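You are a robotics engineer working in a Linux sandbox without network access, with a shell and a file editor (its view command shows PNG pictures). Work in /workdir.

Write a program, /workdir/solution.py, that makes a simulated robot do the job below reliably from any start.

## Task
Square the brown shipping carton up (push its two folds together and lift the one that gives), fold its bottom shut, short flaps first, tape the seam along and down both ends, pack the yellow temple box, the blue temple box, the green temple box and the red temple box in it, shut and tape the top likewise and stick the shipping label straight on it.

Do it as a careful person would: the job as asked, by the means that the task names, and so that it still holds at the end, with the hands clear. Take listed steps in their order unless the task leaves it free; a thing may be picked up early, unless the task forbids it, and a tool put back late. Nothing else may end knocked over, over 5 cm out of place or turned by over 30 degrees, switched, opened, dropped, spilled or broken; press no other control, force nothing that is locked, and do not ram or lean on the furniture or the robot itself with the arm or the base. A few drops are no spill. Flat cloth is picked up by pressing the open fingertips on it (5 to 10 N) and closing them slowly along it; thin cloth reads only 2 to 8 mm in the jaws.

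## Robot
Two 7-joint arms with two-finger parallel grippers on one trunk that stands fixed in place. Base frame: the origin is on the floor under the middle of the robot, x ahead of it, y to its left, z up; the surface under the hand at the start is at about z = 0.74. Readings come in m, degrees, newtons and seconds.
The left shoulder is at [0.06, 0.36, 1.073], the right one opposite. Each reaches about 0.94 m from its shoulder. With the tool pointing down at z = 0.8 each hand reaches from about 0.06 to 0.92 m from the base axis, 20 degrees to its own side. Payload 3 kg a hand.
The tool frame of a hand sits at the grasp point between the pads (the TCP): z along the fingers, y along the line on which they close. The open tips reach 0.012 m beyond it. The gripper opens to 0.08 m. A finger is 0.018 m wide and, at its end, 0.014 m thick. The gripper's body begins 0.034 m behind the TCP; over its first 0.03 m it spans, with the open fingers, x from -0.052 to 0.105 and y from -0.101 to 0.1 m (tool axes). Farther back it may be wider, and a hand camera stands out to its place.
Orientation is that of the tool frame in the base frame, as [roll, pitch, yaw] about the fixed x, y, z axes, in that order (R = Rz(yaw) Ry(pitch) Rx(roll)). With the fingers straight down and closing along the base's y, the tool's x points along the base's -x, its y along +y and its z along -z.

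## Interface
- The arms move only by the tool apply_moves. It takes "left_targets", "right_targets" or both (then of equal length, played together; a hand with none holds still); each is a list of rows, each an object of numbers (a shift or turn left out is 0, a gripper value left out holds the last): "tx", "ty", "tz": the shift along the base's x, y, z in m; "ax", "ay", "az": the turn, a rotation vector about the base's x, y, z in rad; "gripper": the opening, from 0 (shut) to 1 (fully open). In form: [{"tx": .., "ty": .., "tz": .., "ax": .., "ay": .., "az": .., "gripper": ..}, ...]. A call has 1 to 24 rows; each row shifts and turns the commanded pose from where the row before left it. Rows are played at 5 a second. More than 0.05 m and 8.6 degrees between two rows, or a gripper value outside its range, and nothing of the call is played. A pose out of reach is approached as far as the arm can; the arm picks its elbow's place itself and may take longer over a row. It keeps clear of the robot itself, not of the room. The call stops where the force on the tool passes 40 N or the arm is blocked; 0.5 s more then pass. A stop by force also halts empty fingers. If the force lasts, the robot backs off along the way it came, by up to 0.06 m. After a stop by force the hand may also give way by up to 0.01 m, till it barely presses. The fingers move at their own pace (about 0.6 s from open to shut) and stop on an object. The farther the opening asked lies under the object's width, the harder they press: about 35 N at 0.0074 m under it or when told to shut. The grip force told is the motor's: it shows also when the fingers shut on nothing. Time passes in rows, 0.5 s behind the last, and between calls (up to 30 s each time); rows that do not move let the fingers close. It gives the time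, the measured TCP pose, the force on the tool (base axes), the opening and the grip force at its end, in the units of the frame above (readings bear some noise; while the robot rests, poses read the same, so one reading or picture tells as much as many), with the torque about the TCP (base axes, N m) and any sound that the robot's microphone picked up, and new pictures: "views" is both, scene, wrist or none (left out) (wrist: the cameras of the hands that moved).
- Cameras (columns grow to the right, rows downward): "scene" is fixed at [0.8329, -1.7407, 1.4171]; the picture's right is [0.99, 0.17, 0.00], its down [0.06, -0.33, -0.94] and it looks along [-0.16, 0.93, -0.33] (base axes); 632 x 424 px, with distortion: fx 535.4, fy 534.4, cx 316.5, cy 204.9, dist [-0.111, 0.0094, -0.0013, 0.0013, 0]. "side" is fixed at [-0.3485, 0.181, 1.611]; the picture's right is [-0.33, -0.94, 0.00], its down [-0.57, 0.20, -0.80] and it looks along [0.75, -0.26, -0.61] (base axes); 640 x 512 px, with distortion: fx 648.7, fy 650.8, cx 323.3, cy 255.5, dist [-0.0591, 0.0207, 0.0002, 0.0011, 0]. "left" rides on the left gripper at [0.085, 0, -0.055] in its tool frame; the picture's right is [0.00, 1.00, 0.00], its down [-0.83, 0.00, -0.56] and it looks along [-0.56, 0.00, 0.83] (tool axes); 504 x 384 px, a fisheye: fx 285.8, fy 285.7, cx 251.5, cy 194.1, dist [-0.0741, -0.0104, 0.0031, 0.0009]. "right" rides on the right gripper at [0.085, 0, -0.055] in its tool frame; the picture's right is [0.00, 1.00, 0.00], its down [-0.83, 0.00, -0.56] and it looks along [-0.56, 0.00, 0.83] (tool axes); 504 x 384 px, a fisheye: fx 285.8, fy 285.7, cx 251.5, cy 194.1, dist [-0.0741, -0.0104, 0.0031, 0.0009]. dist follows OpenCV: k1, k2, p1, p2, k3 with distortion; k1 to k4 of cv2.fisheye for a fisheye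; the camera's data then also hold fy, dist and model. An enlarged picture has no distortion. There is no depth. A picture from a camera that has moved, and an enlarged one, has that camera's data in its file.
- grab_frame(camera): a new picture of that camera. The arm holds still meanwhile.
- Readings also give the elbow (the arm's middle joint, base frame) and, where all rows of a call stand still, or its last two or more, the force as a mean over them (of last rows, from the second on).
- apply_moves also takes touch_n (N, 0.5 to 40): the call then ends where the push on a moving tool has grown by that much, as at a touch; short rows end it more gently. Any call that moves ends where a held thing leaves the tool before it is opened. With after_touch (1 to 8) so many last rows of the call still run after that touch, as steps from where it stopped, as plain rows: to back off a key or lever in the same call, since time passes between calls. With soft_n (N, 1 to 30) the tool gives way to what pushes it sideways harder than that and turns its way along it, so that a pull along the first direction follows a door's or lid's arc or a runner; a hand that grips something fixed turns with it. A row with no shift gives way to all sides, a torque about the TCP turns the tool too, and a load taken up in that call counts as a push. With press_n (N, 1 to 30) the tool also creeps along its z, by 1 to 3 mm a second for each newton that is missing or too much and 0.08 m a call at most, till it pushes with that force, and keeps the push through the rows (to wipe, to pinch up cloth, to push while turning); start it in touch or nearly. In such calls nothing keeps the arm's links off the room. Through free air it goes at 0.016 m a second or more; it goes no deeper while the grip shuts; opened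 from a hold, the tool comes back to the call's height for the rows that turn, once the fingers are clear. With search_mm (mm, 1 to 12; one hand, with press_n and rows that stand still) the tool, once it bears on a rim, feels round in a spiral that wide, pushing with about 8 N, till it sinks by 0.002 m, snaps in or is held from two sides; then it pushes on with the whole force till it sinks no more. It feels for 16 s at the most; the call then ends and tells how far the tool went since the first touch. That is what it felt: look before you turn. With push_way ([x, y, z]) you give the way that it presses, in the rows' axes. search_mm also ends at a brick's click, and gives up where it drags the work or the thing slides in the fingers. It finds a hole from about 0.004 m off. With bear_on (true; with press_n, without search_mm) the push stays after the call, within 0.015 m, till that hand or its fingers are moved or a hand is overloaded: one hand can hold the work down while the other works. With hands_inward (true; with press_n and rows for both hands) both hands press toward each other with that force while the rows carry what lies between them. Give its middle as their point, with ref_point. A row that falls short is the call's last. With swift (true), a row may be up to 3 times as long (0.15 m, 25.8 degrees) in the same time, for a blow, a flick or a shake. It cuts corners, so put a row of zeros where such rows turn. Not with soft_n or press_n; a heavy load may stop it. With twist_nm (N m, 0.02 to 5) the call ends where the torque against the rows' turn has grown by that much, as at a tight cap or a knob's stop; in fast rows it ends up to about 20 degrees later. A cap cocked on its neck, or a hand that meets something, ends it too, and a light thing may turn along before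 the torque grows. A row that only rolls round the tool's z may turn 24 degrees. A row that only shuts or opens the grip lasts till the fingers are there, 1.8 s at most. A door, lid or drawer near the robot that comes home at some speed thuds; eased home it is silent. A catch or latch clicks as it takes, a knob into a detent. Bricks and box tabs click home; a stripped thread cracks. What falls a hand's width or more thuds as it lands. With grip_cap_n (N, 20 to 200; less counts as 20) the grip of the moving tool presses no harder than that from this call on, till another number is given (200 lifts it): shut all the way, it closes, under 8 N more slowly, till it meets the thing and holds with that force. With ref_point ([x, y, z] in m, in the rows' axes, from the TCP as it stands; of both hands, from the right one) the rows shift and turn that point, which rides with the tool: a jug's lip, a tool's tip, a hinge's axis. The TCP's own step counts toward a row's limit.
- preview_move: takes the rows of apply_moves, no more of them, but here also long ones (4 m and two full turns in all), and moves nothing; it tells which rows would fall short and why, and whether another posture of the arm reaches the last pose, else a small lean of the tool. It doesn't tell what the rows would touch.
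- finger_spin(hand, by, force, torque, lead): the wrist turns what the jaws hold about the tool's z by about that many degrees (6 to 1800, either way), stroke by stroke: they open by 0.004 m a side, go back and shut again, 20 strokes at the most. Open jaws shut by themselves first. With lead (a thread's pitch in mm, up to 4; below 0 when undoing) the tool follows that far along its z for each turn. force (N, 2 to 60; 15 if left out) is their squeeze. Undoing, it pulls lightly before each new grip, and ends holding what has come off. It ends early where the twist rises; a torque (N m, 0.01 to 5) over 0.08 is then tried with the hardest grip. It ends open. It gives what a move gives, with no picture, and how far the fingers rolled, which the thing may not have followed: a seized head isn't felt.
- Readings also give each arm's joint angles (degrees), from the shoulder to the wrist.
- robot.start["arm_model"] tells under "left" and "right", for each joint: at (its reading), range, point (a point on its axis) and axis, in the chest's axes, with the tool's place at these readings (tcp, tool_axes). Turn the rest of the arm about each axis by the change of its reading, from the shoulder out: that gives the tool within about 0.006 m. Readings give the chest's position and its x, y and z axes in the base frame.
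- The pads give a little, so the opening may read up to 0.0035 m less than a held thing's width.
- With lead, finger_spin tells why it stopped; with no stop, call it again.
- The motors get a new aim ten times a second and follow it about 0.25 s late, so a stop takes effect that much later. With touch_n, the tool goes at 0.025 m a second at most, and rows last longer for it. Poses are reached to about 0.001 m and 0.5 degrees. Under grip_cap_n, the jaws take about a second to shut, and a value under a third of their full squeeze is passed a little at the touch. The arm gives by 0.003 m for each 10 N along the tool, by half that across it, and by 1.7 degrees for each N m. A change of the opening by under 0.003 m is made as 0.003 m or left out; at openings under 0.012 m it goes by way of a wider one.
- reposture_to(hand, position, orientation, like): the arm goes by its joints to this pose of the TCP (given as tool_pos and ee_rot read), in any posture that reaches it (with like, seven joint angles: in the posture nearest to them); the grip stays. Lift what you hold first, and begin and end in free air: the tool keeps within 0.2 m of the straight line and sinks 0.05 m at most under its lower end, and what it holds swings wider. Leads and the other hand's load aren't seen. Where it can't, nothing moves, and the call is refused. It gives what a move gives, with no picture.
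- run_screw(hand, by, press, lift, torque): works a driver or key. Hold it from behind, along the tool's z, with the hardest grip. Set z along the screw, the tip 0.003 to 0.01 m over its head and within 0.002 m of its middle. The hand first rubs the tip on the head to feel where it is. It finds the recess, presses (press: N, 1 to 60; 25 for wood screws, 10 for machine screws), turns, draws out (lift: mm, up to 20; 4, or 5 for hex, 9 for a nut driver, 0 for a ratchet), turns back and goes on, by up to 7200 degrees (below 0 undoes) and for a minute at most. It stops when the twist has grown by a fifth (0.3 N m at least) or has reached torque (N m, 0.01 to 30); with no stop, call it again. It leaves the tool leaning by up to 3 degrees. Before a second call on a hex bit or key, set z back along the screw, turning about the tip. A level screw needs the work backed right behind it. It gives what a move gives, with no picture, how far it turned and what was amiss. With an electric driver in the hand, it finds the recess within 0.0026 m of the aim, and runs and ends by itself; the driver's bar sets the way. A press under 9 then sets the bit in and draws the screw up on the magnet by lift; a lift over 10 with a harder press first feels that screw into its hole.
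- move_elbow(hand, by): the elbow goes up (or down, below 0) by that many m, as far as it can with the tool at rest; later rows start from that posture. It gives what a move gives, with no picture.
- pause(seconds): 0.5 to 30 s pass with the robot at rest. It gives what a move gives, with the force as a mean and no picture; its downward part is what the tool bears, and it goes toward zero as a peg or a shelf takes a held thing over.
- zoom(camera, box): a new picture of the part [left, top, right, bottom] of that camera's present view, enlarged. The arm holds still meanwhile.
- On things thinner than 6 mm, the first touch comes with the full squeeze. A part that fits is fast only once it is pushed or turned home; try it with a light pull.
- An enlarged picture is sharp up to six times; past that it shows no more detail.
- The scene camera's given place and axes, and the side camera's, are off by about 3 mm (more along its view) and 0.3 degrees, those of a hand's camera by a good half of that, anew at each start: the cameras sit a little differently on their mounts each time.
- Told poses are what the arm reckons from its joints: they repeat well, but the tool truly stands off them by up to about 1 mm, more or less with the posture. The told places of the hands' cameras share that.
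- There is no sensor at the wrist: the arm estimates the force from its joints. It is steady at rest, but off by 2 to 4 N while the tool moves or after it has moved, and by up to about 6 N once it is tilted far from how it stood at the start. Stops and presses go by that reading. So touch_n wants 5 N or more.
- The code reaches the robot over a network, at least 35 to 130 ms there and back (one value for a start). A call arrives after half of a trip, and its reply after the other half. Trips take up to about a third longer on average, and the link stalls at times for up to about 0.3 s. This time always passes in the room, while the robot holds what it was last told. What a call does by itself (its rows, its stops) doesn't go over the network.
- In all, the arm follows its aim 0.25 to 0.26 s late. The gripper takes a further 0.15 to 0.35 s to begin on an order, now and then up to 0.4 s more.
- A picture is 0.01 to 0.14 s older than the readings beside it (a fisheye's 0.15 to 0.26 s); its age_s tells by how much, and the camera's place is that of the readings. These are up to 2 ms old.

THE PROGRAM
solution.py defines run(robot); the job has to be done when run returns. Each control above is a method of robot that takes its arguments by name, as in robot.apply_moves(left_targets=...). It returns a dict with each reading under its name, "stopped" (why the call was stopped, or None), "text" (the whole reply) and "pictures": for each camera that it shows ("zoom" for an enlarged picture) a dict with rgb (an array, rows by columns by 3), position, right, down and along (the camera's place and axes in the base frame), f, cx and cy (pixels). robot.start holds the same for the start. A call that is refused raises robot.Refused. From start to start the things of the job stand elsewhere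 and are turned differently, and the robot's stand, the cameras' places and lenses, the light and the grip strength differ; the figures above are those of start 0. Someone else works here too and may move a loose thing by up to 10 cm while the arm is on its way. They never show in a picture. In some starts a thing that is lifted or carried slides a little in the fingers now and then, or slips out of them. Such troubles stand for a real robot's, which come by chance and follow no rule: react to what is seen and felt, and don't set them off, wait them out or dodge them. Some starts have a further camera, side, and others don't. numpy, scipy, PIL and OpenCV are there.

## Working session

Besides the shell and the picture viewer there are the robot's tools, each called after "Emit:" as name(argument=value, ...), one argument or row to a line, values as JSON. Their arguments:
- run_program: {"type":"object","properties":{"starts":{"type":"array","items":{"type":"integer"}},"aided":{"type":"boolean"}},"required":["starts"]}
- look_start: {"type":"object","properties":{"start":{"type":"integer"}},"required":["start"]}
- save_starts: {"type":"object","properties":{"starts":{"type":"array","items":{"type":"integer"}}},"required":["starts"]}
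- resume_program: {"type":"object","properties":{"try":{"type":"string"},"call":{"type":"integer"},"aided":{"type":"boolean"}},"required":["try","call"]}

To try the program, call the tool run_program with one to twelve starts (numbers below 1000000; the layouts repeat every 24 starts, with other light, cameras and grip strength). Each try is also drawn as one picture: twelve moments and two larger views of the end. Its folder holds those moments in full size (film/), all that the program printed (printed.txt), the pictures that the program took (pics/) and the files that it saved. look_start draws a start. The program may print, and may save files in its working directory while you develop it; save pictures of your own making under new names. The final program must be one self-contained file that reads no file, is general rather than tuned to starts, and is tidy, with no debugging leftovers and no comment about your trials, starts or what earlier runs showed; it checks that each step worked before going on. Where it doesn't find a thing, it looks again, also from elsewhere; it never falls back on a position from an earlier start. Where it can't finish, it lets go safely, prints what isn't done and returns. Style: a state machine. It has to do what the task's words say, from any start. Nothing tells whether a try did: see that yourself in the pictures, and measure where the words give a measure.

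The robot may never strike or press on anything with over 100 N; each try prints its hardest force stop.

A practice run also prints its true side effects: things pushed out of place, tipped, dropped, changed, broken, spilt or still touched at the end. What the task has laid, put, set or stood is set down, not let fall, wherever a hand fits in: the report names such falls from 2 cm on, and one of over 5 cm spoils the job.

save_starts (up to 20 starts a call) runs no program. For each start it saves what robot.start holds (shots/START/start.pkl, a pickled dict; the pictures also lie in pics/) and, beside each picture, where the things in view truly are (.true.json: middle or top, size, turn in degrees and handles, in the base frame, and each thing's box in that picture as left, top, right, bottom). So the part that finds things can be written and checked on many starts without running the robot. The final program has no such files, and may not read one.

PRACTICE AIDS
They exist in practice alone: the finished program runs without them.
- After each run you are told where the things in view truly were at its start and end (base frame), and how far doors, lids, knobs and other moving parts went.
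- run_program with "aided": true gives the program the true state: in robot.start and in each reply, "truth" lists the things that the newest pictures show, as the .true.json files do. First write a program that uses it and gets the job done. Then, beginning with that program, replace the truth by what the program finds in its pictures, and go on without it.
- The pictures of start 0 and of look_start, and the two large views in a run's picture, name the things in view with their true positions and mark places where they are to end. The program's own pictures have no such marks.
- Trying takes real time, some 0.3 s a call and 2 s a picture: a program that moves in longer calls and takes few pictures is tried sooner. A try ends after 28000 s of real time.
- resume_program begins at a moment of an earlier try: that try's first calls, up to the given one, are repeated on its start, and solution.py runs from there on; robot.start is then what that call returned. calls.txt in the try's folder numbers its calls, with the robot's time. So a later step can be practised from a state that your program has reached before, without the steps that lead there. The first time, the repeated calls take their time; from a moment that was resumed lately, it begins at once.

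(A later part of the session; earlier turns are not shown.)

Emit:
run_program(
  starts=[0,1,2,6,9,10],
  aided=true,
)

```text
start 0: the program ran to its end; ended at 1163 s after 583 calls; force stops 1, the hardest at 40 N; side effects: ship label is still touched; picture: runs/075_start0/film.png
truly, at the start (base frame, m): brown shipping carton middle [0.6, -0.251, 0.742], turned -34.0 degrees; yellow temple box middle [0.392, -0.104, 0.757], turned 36.0 degrees; brown shipping carton inside top [0.575, -0.288, 0.828], turned -34.0 degrees; blue temple box middle [0.375, -0.014, 0.757], turned 54.0 degrees; green temple box middle [0.531, -0.035, 0.757], turned 52.0 degrees; red temple box middle [0.486, 0.065, 0.757], turned -86.0 degrees; shipping label middle [0.595, 0.126, 0.815], turned -38.0 degrees; brown shipping carton left bottom flap middle [0.52, -0.306, 0.749], turned to 0.0 degrees (shut 90.0, open 0.0); label feeder middle [0.611, 0.146, 0.777], turned -38.0 degrees; brown shipping carton front bottom flap middle [0.547, -0.329, 0.742], turned to 0.0 degrees (shut 90.0, open 0.0); brown shipping carton left wall middle [0.57, -0.231, 0.749], turned to 2.0 degrees (shut 90.0, open 0.0); brown shipping carton left top flap middle [0.621, -0.157, 0.749], turned to 0.0 degrees (shut 90.0, open 0.0); brown shipping carton back bottom flap middle [0.688, -0.424, 0.752], turned to 0.0 degrees (shut 90.0, open 0.0); brown shipping carton front top flap middle [0.652, -0.173, 0.742], turned to 0.0 degrees (shut 90.0, open 0.0); brown shipping carton back wall middle [0.741, -0.346, 0.752], turned to 178.0 degrees (shut 90.0, open 0.0); brown shipping carton right bottom flap middle [0.72, -0.44, 0.745], turned to -0.0 degrees (shut 90.0, open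 0.0)
truly, at the end (base frame, m): brown shipping carton middle [0.665, -0.215, 0.792], turned -61.0 degrees; yellow temple box middle [0.559, -0.163, 0.764], turned 31.0 degrees; brown shipping carton inside top [0.589, -0.257, 0.748], turned -61.0 degrees; blue temple box middle [0.652, -0.331, 0.764], turned 28.0 degrees; green temple box middle [0.58, -0.199, 0.764], turned 31.0 degrees; red temple box middle [0.614, -0.26, 0.762], turned -151.0 degrees; shipping label middle [0.501, -0.5, 1.07], turned -160.0 degrees; brown shipping carton right top flap middle [0.627, -0.329, 0.839], turned to 89.7 degrees (shut 90.0, open 0.0); brown shipping carton back top flap middle [0.553, -0.283, 0.843], turned to 89.9 degrees (shut 90.0, open 0.0); brown shipping carton back wall middle [0.515, -0.304, 0.792], turned to 92.1 degrees (shut 90.0, open 0.0); brown shipping carton right wall middle [0.649, -0.366, 0.792], turned to 87.9 degrees (shut 90.0, open 0.0); brown shipping carton front top flap middle [0.627, -0.236, 0.843], turned to 90.0 degrees (shut 90.0, open 0.0); brown shipping carton left top flap middle [0.553, -0.19, 0.839], turned to 89.7 degrees (shut 90.0, open 0.0); brown shipping carton back bottom flap middle [0.553, -0.283, 0.742], turned to 90.0 degrees (shut 90.0, open 0.0)
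truly, parts that move: brown shipping carton left bottom flap turns from 90 (shut) to 0 (open) degrees: 0 at the start, -1 to 130.2 on the way, 89.7 at the end; brown shipping carton front bottom flap turns from 90 (shut) to 0 (open) degrees: 0 at the start, -1.5 to 90.3 on the way, 90 at the end; brown shipping carton left wall turns from 90 (shut) to 0 (open) degrees: 2 at the start, 2 to 119.4 on the way, 87.9 at the end; brown shipping carton left top flap turns from 90 (shut) to 0 (open) degrees: 0 at the start, -1.4 to 131.4 on the way, 89.7 at the end; brown shipping carton back bottom flap turns from 90 (shut) to 0 (open) degrees: 0 at the start, -16.9 to 90.3 on the way, 90 at the end; brown shipping carton front top flap turns from 90 (shut) to 0 (open) degrees: 0 at the start, -2.8 to 90.3 on the way, 90 at the end; brown shipping carton back wall turns from 90 (shut) to 0 (open) degrees: 178 at the start, 60.6 to 178 on the way, 92.1 at the end; brown shipping carton right bottom flap turns from 90 (shut) to 0 (open) degrees: -0 at the start, -0.5 to 132.3 on the way, 89.7 at the end
397 TROUBLE tape_seam stopped in row 6 (right hand): the force on the tool passed its limit at 40 N (the readings are from after the stop); the commande ['tape_seam:1175', 'lt:1903']
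544 TROUBLE press_label the label does not lie on the carton ['press_label:1667', 'ssl:1931']
553 TROUBLE press_label the label does not lie on the carton ['press_label:1667', 'ssl:1931']
562 TROUBLE press_label the label does not lie on the carton ['press_label:1667', 'ssl:1931']
571 TROUBLE press_label the label does not lie on the carton ['press_label:1667', 'ssl:1931']
580 TROUBLE press_label the label does not lie on the carton ['press_label:1667', 'ssl:1931']
583 end None real=1600 ['stick the label on straight'] {'take_gun': 3, 'pick_box': 5, 'shift_box': 1}

start 1: the program ran to its end; ended at 1143 s after 534 calls; force stops 0; side effects: none; picture: runs/075_start1/film.png
truly, at the start (base frame, m): brown shipping carton middle [0.662, -0.24, 0.742], turned -54.0 degrees; yellow temple box middle [0.437, -0.193, 0.757], turned 55.0 degrees; brown shipping carton inside top [0.626, -0.266, 0.828], turned -54.0 degrees; blue temple box middle [0.346, -0.128, 0.757], turned 177.0 degrees; green temple box middle [0.534, -0.054, 0.757], turned -9.0 degrees; red temple box middle [0.437, -0.006, 0.757], turned 48.0 degrees; shipping label middle [0.621, 0.03, 0.815], turned -55.0 degrees; label feeder middle [0.642, 0.045, 0.777], turned -55.0 degrees; brown shipping carton front bottom flap middle [0.586, -0.295, 0.742], turned to 0.0 degrees (shut 90.0, open 0.0); brown shipping carton left bottom flap middle [0.569, -0.264, 0.749], turned to 0.0 degrees (shut 90.0, open 0.0); brown shipping carton back bottom flap middle [0.686, -0.432, 0.752], turned to 0.0 degrees (shut 90.0, open 0.0); brown shipping carton right bottom flap middle [0.71, -0.459, 0.745], turned to -0.0 degrees (shut 90.0, open 0.0); brown shipping carton left wall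 middle [0.642, -0.211, 0.749], turned to 2.0 degrees (shut 90.0, open 0.0); brown shipping carton back wall middle [0.762, -0.377, 0.752], turned to 178.0 degrees (shut 90.0, open 0.0); brown shipping carton right wall middle [0.783, -0.406, 0.745], turned to 2.0 degrees (shut 90.0, open 0.0); brown shipping carton left top flap middle [0.714, -0.159, 0.749], turned to 0.0 degrees (shut 90.0, open 0.0)
truly, at the end (base frame, m): brown shipping carton middle [0.629, -0.252, 0.792], turned -61.0 degrees; yellow temple box middle [0.524, -0.202, 0.764], turned 31.0 degrees; brown shipping carton inside top [0.553, -0.295, 0.748], turned -61.0 degrees; blue temple box middle [0.62, -0.37, 0.764], turned -152.0 degrees; green temple box middle [0.6, -0.333, 0.764], turned 28.0 degrees; red temple box middle [0.563, -0.269, 0.762], turned 31.0 degrees; shipping label middle [0.599, -0.293, 0.845], turned 29.0 degrees; brown shipping carton right top flap middle [0.592, -0.366, 0.839], turned to 89.8 degrees (shut 90.0, open 0.0); brown shipping carton back top flap middle [0.517, -0.32, 0.843], turned to 89.7 degrees (shut 90.0, open 0.0); brown shipping carton right wall middle [0.614, -0.403, 0.792], turned to 88.6 degrees (shut 90.0, open 0.0); brown shipping carton back wall middle [0.479, -0.341, 0.792], turned to 91.4 degrees (shut 90.0, open 0.0); brown shipping carton front top flap middle [0.591, -0.273, 0.843], turned to 90.1 degrees (shut 90.0, open 0.0); brown shipping carton left top flap middle [0.517, -0.227, 0.839], turned to 89.8 degrees (shut 90.0, open 0.0); brown shipping carton right bottom flap middle [0.592, -0.366, 0.745], turned to 89.7 degrees (shut 90.0, open 0.0); brown shipping carton back bottom flap middle [0.517, -0.32, 0.742], turned to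 90.0 degrees (shut 90.0, open 0.0)
truly, parts that move: brown shipping carton front bottom flap turns from 90 (shut) to 0 (open) degrees: 0 at the start, -1.5 to 90.3 on the way, 90 at the end; brown shipping carton left bottom flap turns from 90 (shut) to 0 (open) degrees: 0 at the start, -0.4 to 132.4 on the way, 89.7 at the end; brown shipping carton back bottom flap turns from 90 (shut) to 0 (open) degrees: 0 at the start, -14.9 to 90.3 on the way, 90 at the end; brown shipping carton right bottom flap turns from 90 (shut) to 0 (open) degrees: -0 at the start, -0 to 130.5 on the way, 89.7 at the end; brown shipping carton left wall turns from 90 (shut) to 0 (open) degrees: 2 at the start, 2 to 92.9 on the way, 88.6 at the end; brown shipping carton back wall turns from 90 (shut) to 0 (open) degrees: 178 at the start, 87.1 to 178 on the way, 91.4 at the end; brown shipping carton right wall turns from 90 (shut) to 0 (open) degrees: 2 at the start, 2 to 92.9 on the way, 88.6 at the end; brown shipping carton left top flap turns from 90 (shut) to 0 (open) degrees: 0 at the start, -1.3 to 134.6 on the way, 89.8 at the end
181 TROUBLE turn_over the robot refused reposture_to: it found no way there; nothing moved ['turn_over:1344', 'park:721']
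254 TROUBLE pick_box stopped in row 4 (right hand): the held thing left the tool; the commanded pose is now the measured one ['pick_box:1422', 'move:643']
533 end None real=1462 [] {'take_gun': 2, 'pick_box': 6, 'shift_box': 1}

start 2: the program ran to its end; ended at 122 s after 58 calls; force stops 0; side effects: none; picture: runs/075_start2/film.png
truly, at the start (base frame, m): brown shipping carton middle [0.645, -0.168, 0.742], turned -45.0 degrees; yellow temple box middle [0.473, -0.083, 0.757], turned -141.0 degrees; brown shipping carton inside top [0.613, -0.2, 0.828], turned -45.0 degrees; blue temple box middle [0.378, -0.023, 0.757], turned -103.0 degrees; green temple box middle [0.564, 0.012, 0.757], turned 46.0 degrees; red temple box middle [0.538, 0.08, 0.757], turned -135.0 degrees; shipping label middle [0.634, 0.139, 0.815], turned -45.0 degrees; label feeder middle [0.653, 0.158, 0.777], turned -45.0 degrees; brown shipping carton left bottom flap middle [0.556, -0.207, 0.749], turned to 0.0 degrees (shut 90.0, open 0.0); brown shipping carton front bottom flap middle [0.578, -0.235, 0.742], turned to 0.0 degrees (shut 90.0, open 0.0); brown shipping carton left wall middle [0.62, -0.144, 0.749], turned to 2.0 degrees (shut 90.0, open 0.0); brown shipping carton left top flap middle [0.684, -0.08, 0.749], turned to 0.0 degrees (shut 90.0, open 0.0); brown shipping carton back bottom flap middle [0.699, -0.355, 0.752], turned to 0.0 degrees (shut 90.0, open 0.0); brown shipping carton front top flap middle [0.711, -0.102, 0.742], turned to 0.0 degrees (shut 90.0, open 0.0); brown shipping carton right bottom flap middle [0.726, -0.377, 0.745], turned to -0.0 degrees (shut 90.0, open 0.0); brown shipping carton back wall middle [0.765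, -0.289, 0.752], turned to 178.0 degrees (shut 90.0, open 0.0)
truly, at the end (base frame, m): brown shipping carton middle [0.37, -0.42, 0.027], turned -69.0 degrees; yellow temple box middle [0.473, -0.083, 0.757], turned -141.0 degrees; blue temple box middle [0.378, -0.023, 0.757], turned -103.0 degrees; green temple box middle [0.564, 0.012, 0.757], turned 46.0 degrees; red temple box middle [0.538, 0.08, 0.757], turned -135.0 degrees; shipping label middle [0.634, 0.139, 0.815], turned -45.0 degrees
truly, parts that move: brown shipping carton left bottom flap turns from 90 (shut) to 0 (open) degrees: 0 at the start, 0 to 0 on the way, 0 at the end; brown shipping carton front bottom flap turns from 90 (shut) to 0 (open) degrees: 0 at the start, 0 to 0.2 on the way, 0.2 at the end; brown shipping carton left wall turns from 90 (shut) to 0 (open) degrees: 2 at the start, 2 to 85.4 on the way, 18.2 at the end; brown shipping carton left top flap turns from 90 (shut) to 0 (open) degrees: 0 at the start, -1.4 to 0 on the way, -1.4 at the end; brown shipping carton back bottom flap turns from 90 (shut) to 0 (open) degrees: 0 at the start, -28.9 to 0 on the way, -9.3 at the end; brown shipping carton front top flap turns from 90 (shut) to 0 (open) degrees: 0 at the start, 0 to 1.9 on the way, 1.9 at the end; brown shipping carton right bottom flap turns from 90 (shut) to 0 (open) degrees: -0 at the start, -0 to 0.1 on the way, 0.1 at the end; brown shipping carton back wall turns from 90 (shut) to 0 (open) degrees: 178 at the start, 94.6 to 178 on the way, 161.8 at the end
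31 TROUBLE stand_up the standing carton is not where it was ['stand_up:868', 'see:1828']
37 TROUBLE recover_erecting the carton can't be made out ['recover_erecting:1710', 'require:701']
43 TROUBLE recover_erecting the carton can't be made out ['recover_erecting:1710', 'require:701']
49 TROUBLE recover_erecting the carton can't be made out ['recover_erecting:1710', 'require:701']
55 TROUBLE recover_erecting the carton can't be made out ['recover_erecting:1710', 'require:701']
58 end None real=149 ['square the carton', 'fold its bottom', 'tape its bottom', 'pack the boxes', 'fold its top', 'tape its top', 'put the tape gun back', 'stick the label on straight'] {}

start 6: the program ran to its end; ended at 245 s after 112 calls; force stops 0; side effects: none; picture: runs/075_start6/film.png
truly, at the start (base frame, m): yellow temple box middle [0.541, -0.151, 0.757], turned 47.0 degrees; brown shipping carton inside top [0.629, -0.294, 0.828], turned -45.0 degrees; blue temple box middle [0.46, -0.143, 0.757], turned -134.0 degrees; green temple box middle [0.645, -0.046, 0.757], turned 23.0 degrees; red temple box middle [0.536, 0.006, 0.757], turned 40.0 degrees; shipping label middle [0.689, 0.113, 0.815], turned -43.0 degrees; label feeder middle [0.706, 0.132, 0.777], turned -43.0 degrees; brown shipping carton left bottom flap middle [0.572, -0.301, 0.749], turned to 0.0 degrees (shut 90.0, open 0.0); brown shipping carton front bottom flap middle [0.594, -0.328, 0.742], turned to 0.0 degrees (shut 90.0, open 0.0); brown shipping carton left wall middle [0.636, -0.237, 0.749], turned to 2.0 degrees (shut 90.0, open 0.0); brown shipping carton left top flap middle [0.701, -0.174, 0.749], turned to 0.0 degrees (shut 90.0, open 0.0)
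truly, at the end (base frame, m): brown shipping carton middle [0.613, -0.336, 0.876], turned -57.0 degrees; yellow temple box middle [0.54, -0.15, 0.757], turned 48.0 degrees; brown shipping carton inside top [0.685, -0.288, 0.921], turned -57.0 degrees; blue temple box middle [0.46, -0.143, 0.757], turned -134.0 degrees; green temple box middle [0.645, -0.046, 0.757], turned 23.0 degrees; red temple box middle [0.536, 0.006, 0.757], turned 40.0 degrees; shipping label middle [0.689, 0.113, 0.815], turned -43.0 degrees; brown shipping carton front bottom flap middle [0.641, -0.317, 0.953], turned to 53.2 degrees (shut 90.0, open 0.0); brown shipping carton right bottom flap middle [0.731, -0.356, 0.924], turned to 88.9 degrees (shut 90.0, open 0.0); brown shipping carton left bottom flap middle [0.643, -0.226, 0.924], turned to 88.9 degrees (shut 90.0, open 0.0); brown shipping carton right wall middle [0.754, -0.393, 0.876], turned to 87.8 degrees (shut 90.0, open 0.0); brown shipping carton back bottom flap middle [0.732, -0.265, 0.953], turned to 53.2 degrees (shut 90.0, open 0.0); brown shipping carton front top flap middle [0.613, -0.336, 0.783], turned to 1.0 degrees (shut 90.0, open 0.0); brown shipping carton left wall middle [0.62, -0.189, 0.876], turned to 87.8 degrees (shut 90.0, open 0.0); brown shipping carton right top flap middle [0.753, -0.393, 0.787], turned to 0.7 degrees (shut 90.0, open 0.0); brown shipping carton back wall middle [0.761, -0.246, 0.876], turned to 92.2 degrees (shut 90.0, open 0.0)
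truly, parts that move: brown shipping carton left bottom flap turns from 90 (shut) to 0 (open) degrees: 0 at the start, -0.3 to 132.2 on the way, 88.9 at the end; brown shipping carton front bottom flap turns from 90 (shut) to 0 (open) degrees: 0 at the start, -1.5 to 90.3 on the way, 53.2 at the end; brown shipping carton left wall turns from 90 (shut) to 0 (open) degrees: 2 at the start, 2 to 118.9 on the way, 87.8 at the end; brown shipping carton left top flap turns from 90 (shut) to 0 (open) degrees: 0 at the start, -1.3 to 0 on the way, -1.1 at the end; brown shipping carton right wall turns from 90 (shut) to 0 (open) degrees: 2 at the start, 2 to 118.9 on the way, 87.8 at the end; brown shipping carton right top flap turns from 90 (shut) to 0 (open) degrees: -0 at the start, -0 to 1.4 on the way, 0.7 at the end; brown shipping carton back wall turns from 90 (shut) to 0 (open) degrees: 178 at the start, 61.1 to 178 on the way, 92.2 at the end; brown shipping carton back top flap turns from 90 (shut) to 0 (open) degrees: 0 at the start, -1.1 to 4.8 on the way, 3.9 at the end
77 TROUBLE take_gun a pose is out of reach ['take_gun:1045', 'swing_gun:1024']
85 TROUBLE take_gun a pose is out of reach ['take_gun:1045', 'swing_gun:1024']
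93 TROUBLE take_gun a pose is out of reach ['take_gun:1045', 'swing_gun:1024']
101 TROUBLE take_gun a pose is out of reach ['take_gun:1045', 'swing_gun:1024']
109 TROUBLE take_gun a pose is out of reach ['take_gun:1045', 'swing_gun:1024']
112 end None real=319 ['tape its bottom', 'pack the boxes', 'fold its top', 'tape its top', 'put the tape gun back', 'stick the label on straight'] {'take_gun': 5}

start 9: the program ran to its end; ended at 1288 s after 668 calls; force stops 0; side effects: none; picture: runs/075_start9/film.png
truly, at the start (base frame, m): brown shipping carton middle [0.652, -0.176, 0.742], turned -59.0 degrees; yellow temple box middle [0.427, -0.143, 0.757], turned 56.0 degrees; brown shipping carton inside top [0.614, -0.199, 0.828], turned -59.0 degrees; blue temple box middle [0.361, -0.09, 0.757], turned -128.0 degrees; green temple box middle [0.522, -0.03, 0.757], turned -157.0 degrees; red temple box middle [0.455, 0.035, 0.757], turned 58.0 degrees; shipping label middle [0.575, 0.122, 0.815], turned -57.0 degrees; label feeder middle [0.597, 0.136, 0.777], turned -57.0 degrees; brown shipping carton back bottom flap middle [0.66, -0.37, 0.752], turned to 0.0 degrees (shut 90.0, open 0.0); brown shipping carton right bottom flap middle [0.681, -0.398, 0.745], turned to -0.0 degrees (shut 90.0, open 0.0); brown shipping carton front bottom flap middle [0.572, -0.225, 0.742], turned to 0.0 degrees (shut 90.0, open 0.0); brown shipping carton left bottom flap middle [0.557, -0.193, 0.749], turned to 0.0 degrees (shut 90.0, open 0.0); brown shipping carton back wall middle [0.74, -0.322, 0.752], turned to 178.0 degrees (shut 90.0, open 0.0); brown shipping carton left wall middle [0.634, -0.146, 0.749], turned to 2.0 degrees (shut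 90.0, open 0.0); brown shipping carton left top flap middle [0.711, -0.1, 0.749], turned to 0.0 degrees (shut 90.0, open 0.0); brown shipping carton back top flap middle [0.82, -0.273, 0.752], turned to 0.0 degrees (shut 90.0, open 0.0)
truly, at the end (base frame, m): brown shipping carton middle [0.665, -0.215, 0.792], turned -61.0 degrees; yellow temple box middle [0.56, -0.162, 0.764], turned 30.0 degrees; brown shipping carton inside top [0.589, -0.257, 0.748], turned -61.0 degrees; blue temple box middle [0.655, -0.33, 0.764], turned -152.0 degrees; green temple box middle [0.583, -0.198, 0.764], turned -150.0 degrees; red temple box middle [0.62, -0.267, 0.763], turned 30.0 degrees; shipping label middle [0.634, -0.253, 0.845], turned 30.0 degrees; brown shipping carton right top flap middle [0.628, -0.328, 0.839], turned to 89.7 degrees (shut 90.0, open 0.0); brown shipping carton back top flap middle [0.553, -0.281, 0.843], turned to 89.8 degrees (shut 90.0, open 0.0); brown shipping carton back wall middle [0.515, -0.302, 0.792], turned to 91.1 degrees (shut 90.0, open 0.0); brown shipping carton right wall middle [0.649, -0.365, 0.792], turned to 88.9 degrees (shut 90.0, open 0.0); brown shipping carton front top flap middle [0.628, -0.236, 0.843], turned to 90.0 degrees (shut 90.0, open 0.0); brown shipping carton left top flap middle [0.553, -0.19, 0.839], turned to 89.7 degrees (shut 90.0, open 0.0); brown shipping carton back bottom flap middle [0.553, -0.282, 0.742], turned to 90.0 degrees (shut 90.0, open 0.0)
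truly, parts that move: brown shipping carton back bottom flap turns from 90 (shut) to 0 (open) degrees: 0 at the start, -12.6 to 90.3 on the way, 90 at the end; brown shipping carton right bottom flap turns from 90 (shut) to 0 (open) degrees: -0 at the start, -0.6 to 127.1 on the way, 89.7 at the end; brown shipping carton front bottom flap turns from 90 (shut) to 0 (open) degrees: 0 at the start, -1.5 to 90.3 on the way, 90 at the end; brown shipping carton left bottom flap turns from 90 (shut) to 0 (open) degrees: 0 at the start, -0.4 to 129.8 on the way, 89.7 at the end; brown shipping carton back wall turns from 90 (shut) to 0 (open) degrees: 178 at the start, 63.8 to 178 on the way, 91.1 at the end; brown shipping carton left wall turns from 90 (shut) to 0 (open) degrees: 2 at the start, 2 to 116.2 on the way, 88.9 at the end; brown shipping carton left top flap turns from 90 (shut) to 0 (open) degrees: 0 at the start, -1.9 to 131.5 on the way, 89.7 at the end; brown shipping carton back top flap turns from 90 (shut) to 0 (open) degrees: 0 at the start, -0.9 to 90.3 on the way, 89.8 at the end
253 TROUBLE pick_box stopped in row 4 (right hand): the held thing left the tool; the commanded pose is now the measured one ['pick_box:1422', 'move:643']
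291 TROUBLE place_box stopped in row 6 (right hand): the held thing left the tool; the commanded pose is now the measured one ['place_box:1503', 'move:643']
302 TROUBLE pick_box the red box is not in the jaws ['pick_box:1423', 'require:701']
481 TROUBLE tape_left_end the tape does not stick ['tape_left_end:1191', 'lt:1903']
499 TROUBLE look_again_for_gun the standing carton is not where it was ['look_again_for_gun:1263', 'see_shut_carton:991']
510 TROUBLE take_gun stopped in row 6 (right hand): the held thing left the tool; the commanded pose is now the measured one ['take_gun:1056', 'move:643']
668 end None real=1593 [] {'take_gun': 4, 'pick_box': 7}

start 10: the program ran to its end; ended at 1181 s after 575 calls; force stops 1, the hardest at 44 N; side effects: none; picture: runs/075_start10/film.png
truly, at the start (base frame, m): brown shipping carton middle [0.645, -0.168, 0.742], turned -45.0 degrees; yellow temple box middle [0.457, -0.094, 0.757], turned 47.0 degrees; brown shipping carton inside top [0.613, -0.2, 0.828], turned -45.0 degrees; blue temple box middle [0.349, -0.054, 0.757], turned -92.0 degrees; green temple box middle [0.564, 0.012, 0.757], turned 46.0 degrees; red temple box middle [0.507, 0.069, 0.757], turned 43.0 degrees; shipping label middle [0.634, 0.139, 0.815], turned -45.0 degrees; label feeder middle [0.653, 0.158, 0.777], turned -45.0 degrees; brown shipping carton back bottom flap middle [0.699, -0.355, 0.752], turned to 0.0 degrees (shut 90.0, open 0.0); brown shipping carton front bottom flap middle [0.579, -0.235, 0.742], turned to 0.0 degrees (shut 90.0, open 0.0); brown shipping carton left bottom flap middle [0.556, -0.207, 0.749], turned to 0.0 degrees (shut 90.0, open 0.0); brown shipping carton right bottom flap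 middle [0.726, -0.377, 0.745], turned to -0.0 degrees (shut 90.0, open 0.0); brown shipping carton back wall middle [0.765, -0.288, 0.752], turned to 178.0 degrees (shut 90.0, open 0.0); brown shipping carton left wall middle [0.62, -0.143, 0.749], turned to 2.0 degrees (shut 90.0, open 0.0); brown shipping carton right wall middle [0.79, -0.313, 0.745], turned to 2.0 degrees (shut 90.0, open 0.0); brown shipping carton left top flap middle [0.684, -0.08, 0.749], turned to 0.0 degrees (shut 90.0, open 0.0)
truly, at the end (base frame, m): brown shipping carton middle [0.699, -0.181, 0.792], turned -61.0 degrees; yellow temple box middle [0.593, -0.133, 0.764], turned 33.0 degrees; brown shipping carton inside top [0.623, -0.223, 0.748], turned -61.0 degrees; blue temple box middle [0.686, -0.299, 0.764], turned -153.0 degrees; green temple box middle [0.667, -0.262, 0.764], turned 27.0 degrees; red temple box middle [0.636, -0.204, 0.762], turned 29.0 degrees; shipping label middle [0.669, -0.219, 0.845], turned 29.0 degrees; brown shipping carton right top flap middle [0.661, -0.296, 0.839], turned to 89.7 degrees (shut 90.0, open 0.0); brown shipping carton back top flap middle [0.588, -0.25, 0.843], turned to 89.9 degrees (shut 90.0, open 0.0); brown shipping carton back wall middle [0.55, -0.27, 0.792], turned to 92.3 degrees (shut 90.0, open 0.0); brown shipping carton right wall middle [0.683, -0.333, 0.792], turned to 87.7 degrees (shut 90.0, open 0.0); brown shipping carton front top flap middle [0.661, -0.202, 0.843], turned to 90.0 degrees (shut 90.0, open 0.0)
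truly, parts that move: brown shipping carton back bottom flap turns from 90 (shut) to 0 (open) degrees: 0 at the start, -13.7 to 90.4 on the way, 90 at the end; brown shipping carton front bottom flap turns from 90 (shut) to 0 (open) degrees: 0 at the start, -1.4 to 90.3 on the way, 90 at the end; brown shipping carton left bottom flap turns from 90 (shut) to 0 (open) degrees: 0 at the start, -0.7 to 131.7 on the way, 89.7 at the end; brown shipping carton right bottom flap turns from 90 (shut) to 0 (open) degrees: -0 at the start, -0.7 to 131.1 on the way, 89.7 at the end; brown shipping carton back wall turns from 90 (shut) to 0 (open) degrees: 178 at the start, 59.4 to 178 on the way, 92.3 at the end; brown shipping carton left wall turns from 90 (shut) to 0 (open) degrees: 2 at the start, 2 to 120.6 on the way, 87.7 at the end; brown shipping carton right wall turns from 90 (shut) to 0 (open) degrees: 2 at the start, 2 to 120.6 on the way, 87.7 at the end; brown shipping carton left top flap turns from 90 (shut) to 0 (open) degrees: 0 at the start, -5.3 to 131.2 on the way, 89.7 at the end
45 TROUBLE fold_short_flaps stopped in row 19 (right hand): the force on the tool passed its limit at 44 N (the readings are from after the stop); the command ['fold_short_flaps:942', 'move:643']
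288 TROUBLE place_box the hand does not pass between the flaps ['place_box:1513', 'enter:1495']
412 TROUBLE tape_seam a pose is out of reach ['tape_seam:1175', 'lt:1903']
426 TROUBLE look_again_for_gun the standing carton is not where it was ['look_again_for_gun:1263', 'see_shut_carton:991']
575 end None real=1543 [] {'take_gun': 3, 'pick_box': 5, 'shift_box': 1}
```

```bash
cd /workdir; cat runs/075_start2/out.txt | head -20; sed -n 14,32p runs/075_start2/log.txt | cut -c1-230; ls runs/075_start2/film runs/075_start2/pics | head -60 | tr '\n' ' '
```

```text
0 survey t=0 real=0
3 open_tube t=2 real=11
  6 lying d[-2 1] sh2 s0.99 err[-3 1] 0.0 Lw2 
  19 lying d[3 0] sh21 s0.95 err[-3 0] 0.1 Lw22 
19 stand_up t=36 real=54
  31 see d[0 0] y-45.1 sh28 fl[0 0 0 0] s-0.96 err[-27 -291] -23.9 
31 TROUBLE stand_up the standing carton is not where it was ['stand_up:868', 'see:1828']
  31   l[-226 -3 478] F[4 -0 0] w0 e2 r[-15 -86 500] F[-0 0 0] w36 e1
31 recover_erecting t=61 real=87
37 TROUBLE recover_erecting the carton can't be made out ['recover_erecting:1710', 'require:701']
  37   l[-224 -2 391] F[1 0 0] w0 e1 r[-15 -87 413] F[2 2 -0] w36 e0
37 recover_erecting t=75 real=105
43 TROUBLE recover_erecting the carton can't be made out ['recover_erecting:1710', 'require:701']
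  43   l[-225 -1 391] F[1 -1 1] w0 e0 r[-14 -87 413] F[1 1 -1] w36 e1
43 recover_erecting t=90 real=119
49 TROUBLE recover_erecting the carton can't be made out ['recover_erecting:1710', 'require:701']
  49   l[-225 -1 391] F[1 0 -0] w0 e1 r[-14 -87 413] F[1 1 1] w36 e0
49 recover_erecting t=102 real=134
55 TROUBLE recover_erecting the carton can't be made out ['recover_erecting:1710', 'require:701']
  55   l[-224 -2 391] F[1 -1 1] w0 e1 r[-15 -87 413] F[1 1 1] w36 e0
14 apply_moves t=28.1 l[547 -87 788] F[0 -2 -1] w0.0 q[38 41 2 117 -15 -6 9] r[764 -302 914] F[3 -1 1] w0.0 q[14 37 -11 90 7 53 46]    | Lw85  
15 apply_moves t=31.6 l[541 -81 774] F[2 -1 -2] w0.0 q[34 42 8 108 -12 23 6] r[853 -391 832] F[2 -1 1] w0.0 q[8 55 -13 76 5 35 42]    | Lw22  
16 apply_moves t=33.2 l[534 -73 933] F[2 -1 -1] w0.0 q[30 22 13 113 -7 37 2] r[867 -405 971] F[1 -1 -1] w0.0 q[7 47 -14 69 4 49 41]    | Lw22  
17 apply_moves t=36.4 l[538 -66 1092] F[2 -3 0] w0.0 q[26 5 16 118 0 32 -3] r[628 -275 1114] F[1 0 1] w0.0 q[7 0 1 113 2 62 -29]    | Lw22  
18 grab_frame t=None     | Lw22  
19 grab_frame t=None     | Lw22  
20 apply_moves t=41.6 r[574 -381 1000] F[1 -2 1] w36.0 q[-0 -5 -5 140 27 35 19]    | Lw22  
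21 reposture_to t=44.2 r[584 -370 877] F[1 1 2] w36.0 q[-48 18 41 138 98 30 -56]    | Lw22  
22 apply_moves t=46.4 r[627 -329 807] F[1 -1 2] w36.0 q[-38 35 37 125 106 22 -69]    | Lw22  
23 apply_moves t=48.6 r[627 -329 817] F[2 0 3] w3.2 q[-40 34 39 126 106 22 -68]    | Kb-29 Kt-2 Lw2 Rt2  
24 apply_moves t=50.1 r[621 -334 885] F[1 -1 1] w3.0 q[-43 22 42 132 98 25 -54]    | Kb-17 Lw11  
25 apply_moves t=53.7 r[714 -242 1014] F[1 -0 1] w3.0 q[-12 25 26 96 -12 62 62]    | Kb-12 Lw18  
26 apply_moves t=54.8 r[715 -243 1009] F[5 -1 10] w3.0 q[-11 26 25 95 -12 62 62]    | Kb-7 Lw11  
27 apply_moves t=56.9 r[715 -242 1010] F[1 1 2] w36.0 q[-11 25 25 95 -12 62 63]    | Kb-8 Lw17  
28 apply_moves t=57.8 r[714 -241 1084] F[1 1 1] w36.0 q[-11 22 26 89 -10 71 61]    | Kb-9 Ft2 Lw18  
29 apply_moves t=61.0 l[515 -98 1218] F[2 -3 0] w0.0 q[28 1 17 104 -1 50 1] r[606 -307 1240] F[0 0 0] w36.0 q[-22 -6 25 101 5 80 -33] thud, thud, thud   | Kb-9 Ft2 Lw18  cart[-101 -246] -23.9
30 grab_frame t=None     | Kb-9 Ft2 Lw18  cart[-101 -246] -23.9
31 grab_frame t=None     |  cart[-101 -246] -23.9
32 apply_moves t=68.1 l[507 -90 1256] F[2 -3 -1] w0.0 q[28 -1 17 101 0 55 0] r[604 -309 1279] F[0 1 2] w36.0 q[-22 -5 25 94 4 86 -32]    |  cart[-101 -246] -23.9
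runs/075_start2/film: 00_0s.png 01_18s.png 02_27s.png 03_42s.png 04_49s.png 05_61s.png 06_68s.png 07_81s.png 08_90s.png 09_102s.png 10_109s.png 11_122s.png  runs/075_start2/pics: 000_left.json 000_left.png 000_right.json 000_right.png 000_scene.json 000_scene.png 000_side.json 000_side.png 002_right.json 002_right.png 003_left.json 003_left.png 006_left.json 006_left.png 007_right.json 007_right.png 022_left.json 022_left.png 023_right.json 023_right.png 038_left.json 038_left.png 039_right.json 039_right.png 046_left.json 046_left.png 047_right.json 047_right.png 054_left.json 054_left.png 055_right.json 055_right.png 062_left.json 062_left.png 063_right.json 063_right.png 069_left.json 069_left.png 070_right.json 070_right.png 
```

View /workdir/runs/075_start2/film.png

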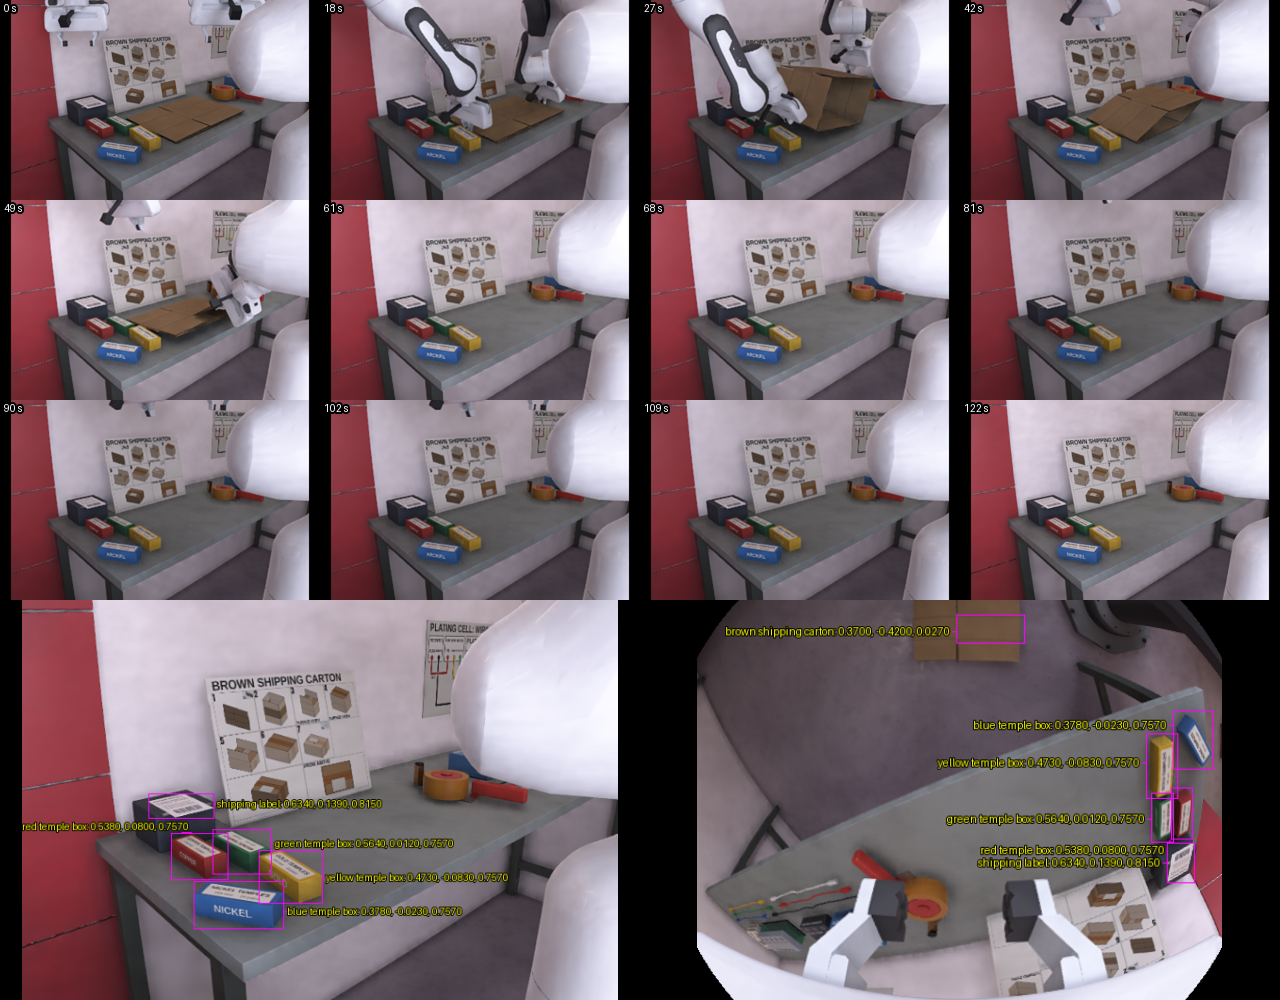

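```bash
cd /workdir; for d in runs/075_* runs/069_* runs/068_* runs/067_* runs/066_*; do echo "$d: $(grep -E 'lying|see ' $d/out.txt | sed -n 2,4p | cut -c1-95 | tr '\n' '|')"; done 2>/dev/null; for s in 0 1 6 9 10; do grep -E "^(13|14|15|2[0-9]) " runs/075_start$s/log.txt | awk -F'|' '{printf "%s;", $2}' ; echo; done
```

```text
runs/075_start0:   18 lying d[0 1] sh22 s0.91 err[-2 0] -0.4 Lw21 |  30 see d[-2 14] y-33.8 sh17 fl[-1 0 0 3] s0.89 err[-0 -3] -0.2 Kb-2 Lw18 |  41 see d[-0 0] y-60.2 sh88 fl[-1 1 -0 1] s0.76 err[1 -1] 0.2 Kb-2 Lw89 |
runs/075_start1:   18 lying d[-0 -2] sh23 s0.82 err[1 2] 0.1 Lw22 |  30 see d[1 12] y-54.3 sh18 fl[-0 0 1 1] s0.86 err[-1 1] 0.3 Lw18 |  43 see d[-3 -3] y-58.8 sh87 fl[0 -0 -2 2] s0.77 err[3 2] -0.2 Kb-2 Lw87 |
runs/075_start10:   19 lying d[1 1] sh23 s0.95 err[-1 -1] 0.3 Lw22 |  31 see d[6 -1] y-45.4 sh27 fl[-2 -1 0 1] s0.85 err[-1 -4] 0.4 Lw28 |  42 see d[1 -0] y-59.3 sh87 fl[-1 -1 2 -0] s0.67 err[-0 -3] -0.7 Lw88 |
runs/075_start2:   19 lying d[3 0] sh21 s0.95 err[-3 0] 0.1 Lw22 |  31 see d[0 0] y-45.1 sh28 fl[0 0 0 0] s-0.96 err[-27 -291] -23.9 |
runs/075_start6:   18 lying d[-0 -1] sh22 s0.89 err[0 -1] 0.8 Lw21 |  30 see d[-1 1] y-46.7 sh25 fl[0 -1 1 3] s0.81 err[4 -2] 0.7 Lw25 |  41 see d[-2 4] y-59.4 sh88 fl[-1 1 2 1] s0.69 err[2 -1] 0.4 Lw88 |
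runs/075_start9:   20 lying d[-2 -2] sh21 s0.89 err[1 -1] 0.2 Lw22 |  32 see d[1 -5] y-59.2 sh26 fl[-1 1 1 3] s0.85 err[5 -0] 0.2 Lw27 |  44 see d[-1 3] y-58.5 sh87 fl[1 1 2 1] s0.74 err[1 1] -0.5 Lw87 |
runs/069_start10:   19 lying d[3 0] sh22 s0.94 err[-2 -2] 0.2 Lw22 |  31 see d[3 -3] y-45.2 sh27 fl[-1 -0 -0 1] s0.85 err[1 -5] 0.2 Lw28 |  42 see d[2 1] y-60.1 sh88 fl[-1 -0 2 1] s0.67 err[-0 -2] 0.1 Lw88 |
runs/069_start2:   19 lying d[3 -1] sh21 s0.95 err[-3 0] -0.1 Lw22 |  31 see d[-5 47] y-45.3 sh18 fl[-1 1 -5 3] s0.75 err[-2 -2] 0.3 Kb-8 Lw18 |  43 see d[3 -6] y-59.9 sh88 fl[-0 1 -6 1] s0.73 err[-2 -1] -0.1 Kb-9 Lw88 |
runs/069_start5:   18 lying d[2 2] sh22 s0.92 err[-2 1] -0.2 Lw22 |  30 see d[-6 51] y-35.9 sh17 fl[-2 -1 -4 3] s0.87 err[-2 -2] -0.1 Kb-7 Lw18 |  41 see d[3 -2] y-58.6 sh87 fl[-1 1 -4 1] s0.72 err[-1 -1] -0.4 Kb-7 Lw88 |
runs/069_start9:   19 lying d[-1 -0] sh20 s0.89 err[-0 -1] 0.4 Lw21 |  31 see d[1 -7] y-59.6 sh26 fl[-0 0 1 2] s0.85 err[3 0] -0.4 Lw27 |  44 see d[-3 2] y-59.8 sh87 fl[0 1 2 1] s0.75 err[2 1] -0.2 Lw88 |
runs/068_start11: 
runs/067_start7:   311 see d[-1 0] y-80.5 sh92 fl[1 1 1 0] s0.88 err[1 0] -0.5 Kb90 Fb90 Lb90 Lw88 |  326 see d[-4 4] y-80.1 sh92 fl[1 1 1 0] s0.77 err[-0 0] 0.1 Kb90 Fb90 Lw88 Rb90 |  339 see d[-1 1] y-79.6 sh92 fl[1 1 1 0] s0.87 err[1 -1] -0.4 Fb90 Lb90 Lw88 |
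runs/066_start7:   180 see d[-0 7] y-80.8 sh92 fl[1 1 2 1] s0.79 err[0 1] -0.2 Kb90 Fb90 Lb90 Lw88 Rb90 |  184 see d[-0 0] y-80.4 sh92 fl[1 1 1 1] s0.73 err[1 0] -0.6 Fb90 Lw88 Rb90 |  200 see d[-0 -0] y-80.3 sh91 fl[1 1 1 1] s0.81 err[1 1] -0.7 Kb90 Fb90 Lb90 Lw88 Rb90 |
 Lw85  ; Lw21  ; Lw21  ; Lw21  ; Lw21  ; Kb-17 Ft2 Lw2  ; Kb-9 Ft2 Lw3  ; Kb-4 Lw20  ; Ft2 Lw17  ; Kb-2 Lw18  ; Kb-2 Lw18  ; Kb-2 Lw18  cart[-84 71] -0.4; Kb-2 Lw18  cart[-84 71] -0.4;
 Lw85  ; Lw22  ; Lw22  ; Lw22  ; Lw22  ; Kb-15 Lw2  ; Kb-7 Lw5  ; Kb-3 Lw20  ; Lw17  ; Lw18  ; Lw18  ; Lw18  cart[-82 72] 0.1; Lw18  cart[-82 72] 0.1;
 Lw85  ; Lw21  ; Lw21  ; Lw21  ; Lw21  ; Kb-14 Lw2  ; Kb-7 Lw2  ; Kb-2 Lw26  ; Lw25  ; Lw25  ; Lw25  ; Lw25  cart[-74 49] -0.2; Lw25  cart[-74 49] -0.2;
 Lw2  ; Lw77  ; Lw86  ; Lw22  ; Lw22  ; Lw22  ; Lw22  ; Kb-13 Ft2 Lw2  ; Kb-10 Ft2 Lt-2 Lw2  ; Kb-2 Lw29  ; Lw27  ; Lw27  ; Lw27  ;
 Lw77  ; Lw85  ; Lw22  ; Lw22  ; Lw22  ; Lw22  ; Kb-14 Lw2  ; Kb-6 Lw4  ; Kb-2 Lw30  ; Lw28  ; Lw28  ; Lw28  ; Lw28  cart[-71 41] 0.3;
```

```bash
cd /workdir; sed -n 12,26p runs/075_start6/out.txt | cut -c1-200; sed -n 72,78p runs/075_start6/log.txt | cut -c1-330; cat dev/lay.py | head -30; grep -h " gun y" runs/075_start*/out.txt | cut -c1-90 | awk 'NR<40' | head -40
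```

```text
59 fold_long_flaps t=134 real=184
  73 see d[1 0] y-55.6 sh88 fl[90 90 90 90] s0.69 err[3 1] -0.4 Kb90 Kt5 Fb90 Lb90 Lw88 Rb90 
73 find_gun_home t=165 real=215
  75 gun y54 moved[5 -0 0] slack-152 s0.78 
75 take_gun t=169 real=221
77 TROUBLE take_gun a pose is out of reach ['take_gun:1045', 'swing_gun:1024']
  77  Kb90 Kt5 Fb90 Lb90 Lw88 Rb90  l[-104 5 203] F[0 -3 14] w48 e9 r[395 13 72] F[3 -1 3] w80 e0
77 recover_taping t=173 real=225
79 look_again_for_gun t=178 real=231
  81 see d[1 0] y-55.4 sh88 fl[90 90 90 90] s0.69 err[3 -0] -0.6 Kb90 Kt4 Fb90 Lb90 Lw88 Rb90 
  83 gun y54 moved[0 2 0] slack-151 s0.72 
83 take_gun t=186 real=244
85 TROUBLE take_gun a pose is out of reach ['take_gun:1045', 'swing_gun:1024']
  85  Kb90 Kt4 Fb90 Lb90 Lw88 Rb90  l[-105 5 203] F[0 -3 15] w48 e0 r[393 15 72] F[1 -0 1] w80 e0
85 recover_taping t=190 real=249
72 apply_moves t=165.0 r[623 -368 1134] F[1 -0 0] w0.0 q[-26 -8 22 123 20 50 -46]    | Kb90 Kt5 Fb90 Lb90 Lw88 Rb90  cart[6 1] 2.6
73 grab_frame t=None     | Kb90 Kt5 Fb90 Lb90 Lw88 Rb90  cart[6 1] 2.6
74 apply_moves t=168.9 r[876 -505 1022] F[0 -2 2] w80.1 q[-16 47 9 63 -6 51 -3]    | Kb90 Kt5 Fb90 Lb90 Lw88 Rb90  cart[1 -0] -0.4
75 grab_frame t=None     | Kb90 Kt5 Fb90 Lb90 Lw88 Rb90  cart[1 -0] -0.4
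76 apply_moves t=171.6 r[891 -596 842] F[-1 -2 2] w80.1 q[-35 70 29 62 0 21 -46]    | Kb90 Kt5 Fb90 Lb90 Lw88 Rb90  cart[1 -0] -0.4
77 apply_moves t=173.1 r[917 -604 812] F[0 -3 3] w80.1 q[-26 88 28 27 -0 35 -46]   right hand out of reach, approached as far as the arm can: row 4 (row 4: the arm is stretched; short by 0.015 m and 0.0 degrees) | Kb90 Kt5 Fb90 Lb90 Lw88 Rb90  cart[1 -0] -0.4
78 apply_moves t=173.8 r[917 -604 813] F[0 -2 3] w80.1 q[-26 88 28 27 -0 35 -46]   right hand out of reach, approached as far as the arm can: row 1 (row 1: the arm is stretched; short by 0.015 m and 0.0 degrees) | Kb90 Kt5 Fb90 Lb90 Lw88 Rb90  cart[1 -0] -0.4
exec(open("/workdir/dev/plan.py").read())
LAY=pickle.load(open('/workdir/dev/lay.pkl','rb'))
def layout(s):
    tr=truth(s); L={}
    L['boxes']={c:box_block(on_table(*tr[c+' temple box']['centre'][:2],tr[c+' temple box']['yaw'])) for c in PACKING_ORDER if c+' temple box' in tr}
    t=tr.get('shipping label'); L['label']=on_table(*t['centre'][:2],t['yaw']+90,FEEDER_TOP) if t else None
    L['flat']=on_table(*LAY[s][0]) if s in LAY and LAY[s][0] else None; L['gun']=on_table(*LAY[s][1],GUN_HEIGHT) if LAY[s][1] else None
    L['tr']=tr; return L
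  75 gun y54 moved[-2 -1 0] slack-41 s0.71 
  81 gun y29 moved[-20 16 0] slack32 s0.61 
  353 gun y30 moved[-19 17 0] slack31 s0.68 
  413 gun y30 moved[-17 19 0] slack29 s0.71 err[-2 -1 0] 1
  509 gun y29 moved[-18 19 0] slack31 s0.66 err[-2 -2 0] 1
  515 gun y52 moved[-1 6 0] slack-33 s0.70 err[-2 -2 0] 1
  77 gun y54 moved[-1 1 0] slack-64 s0.82 
  83 gun y26 moved[-25 22 0] slack23 s0.69 
  371 gun y27 moved[-22 22 0] slack21 s0.69 
  483 gun y26 moved[-23 21 0] slack21 s0.66 err[-0 -1 0] 1
  489 gun y51 moved[-4 5 0] slack-52 s0.81 err[0 -2 0] 1
  87 gun y54 moved[-4 0 0] slack-68 s0.62 
  93 gun y26 moved[-25 21 0] slack13 s0.62 
  370 gun y26 moved[-23 21 0] slack12 s0.71 
  432 gun y26 moved[-22 23 0] slack11 s0.74 err[-3 2 0] 1
  525 gun y26 moved[-24 23 0] slack12 s0.75 err[-2 1 0] 1
  531 gun y51 moved[-3 5 0] slack-58 s0.78 err[-1 1 0] 1
  75 gun y54 moved[5 -0 0] slack-152 s0.78 
  83 gun y54 moved[0 2 0] slack-151 s0.72 
  91 gun y54 moved[-2 0 0] slack-149 s0.68 
  99 gun y54 moved[-1 0 0] slack-150 s0.70 
  107 gun y54 moved[0 1 0] slack-150 s0.66 
  78 gun y54 moved[3 1 0] slack-39 s0.78 
  84 gun y29 moved[-20 18 0] slack34 s0.69 
  377 gun y29 moved[-19 15 0] slack34 s0.66 
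  505 gun y28 moved[-19 17 0] slack35 s0.71 err[-1 -5 0] 1
  516 gun y26 moved[-26 4 0] slack42 s0.69 err[-2 -3 0] 1
  618 gun y29 moved[-19 16 0] slack34 s0.70 err[-1 -4 0] 0
  624 gun y50 moved[-2 4 0] slack-28 s0.78 err[-2 -5 0] 1
```

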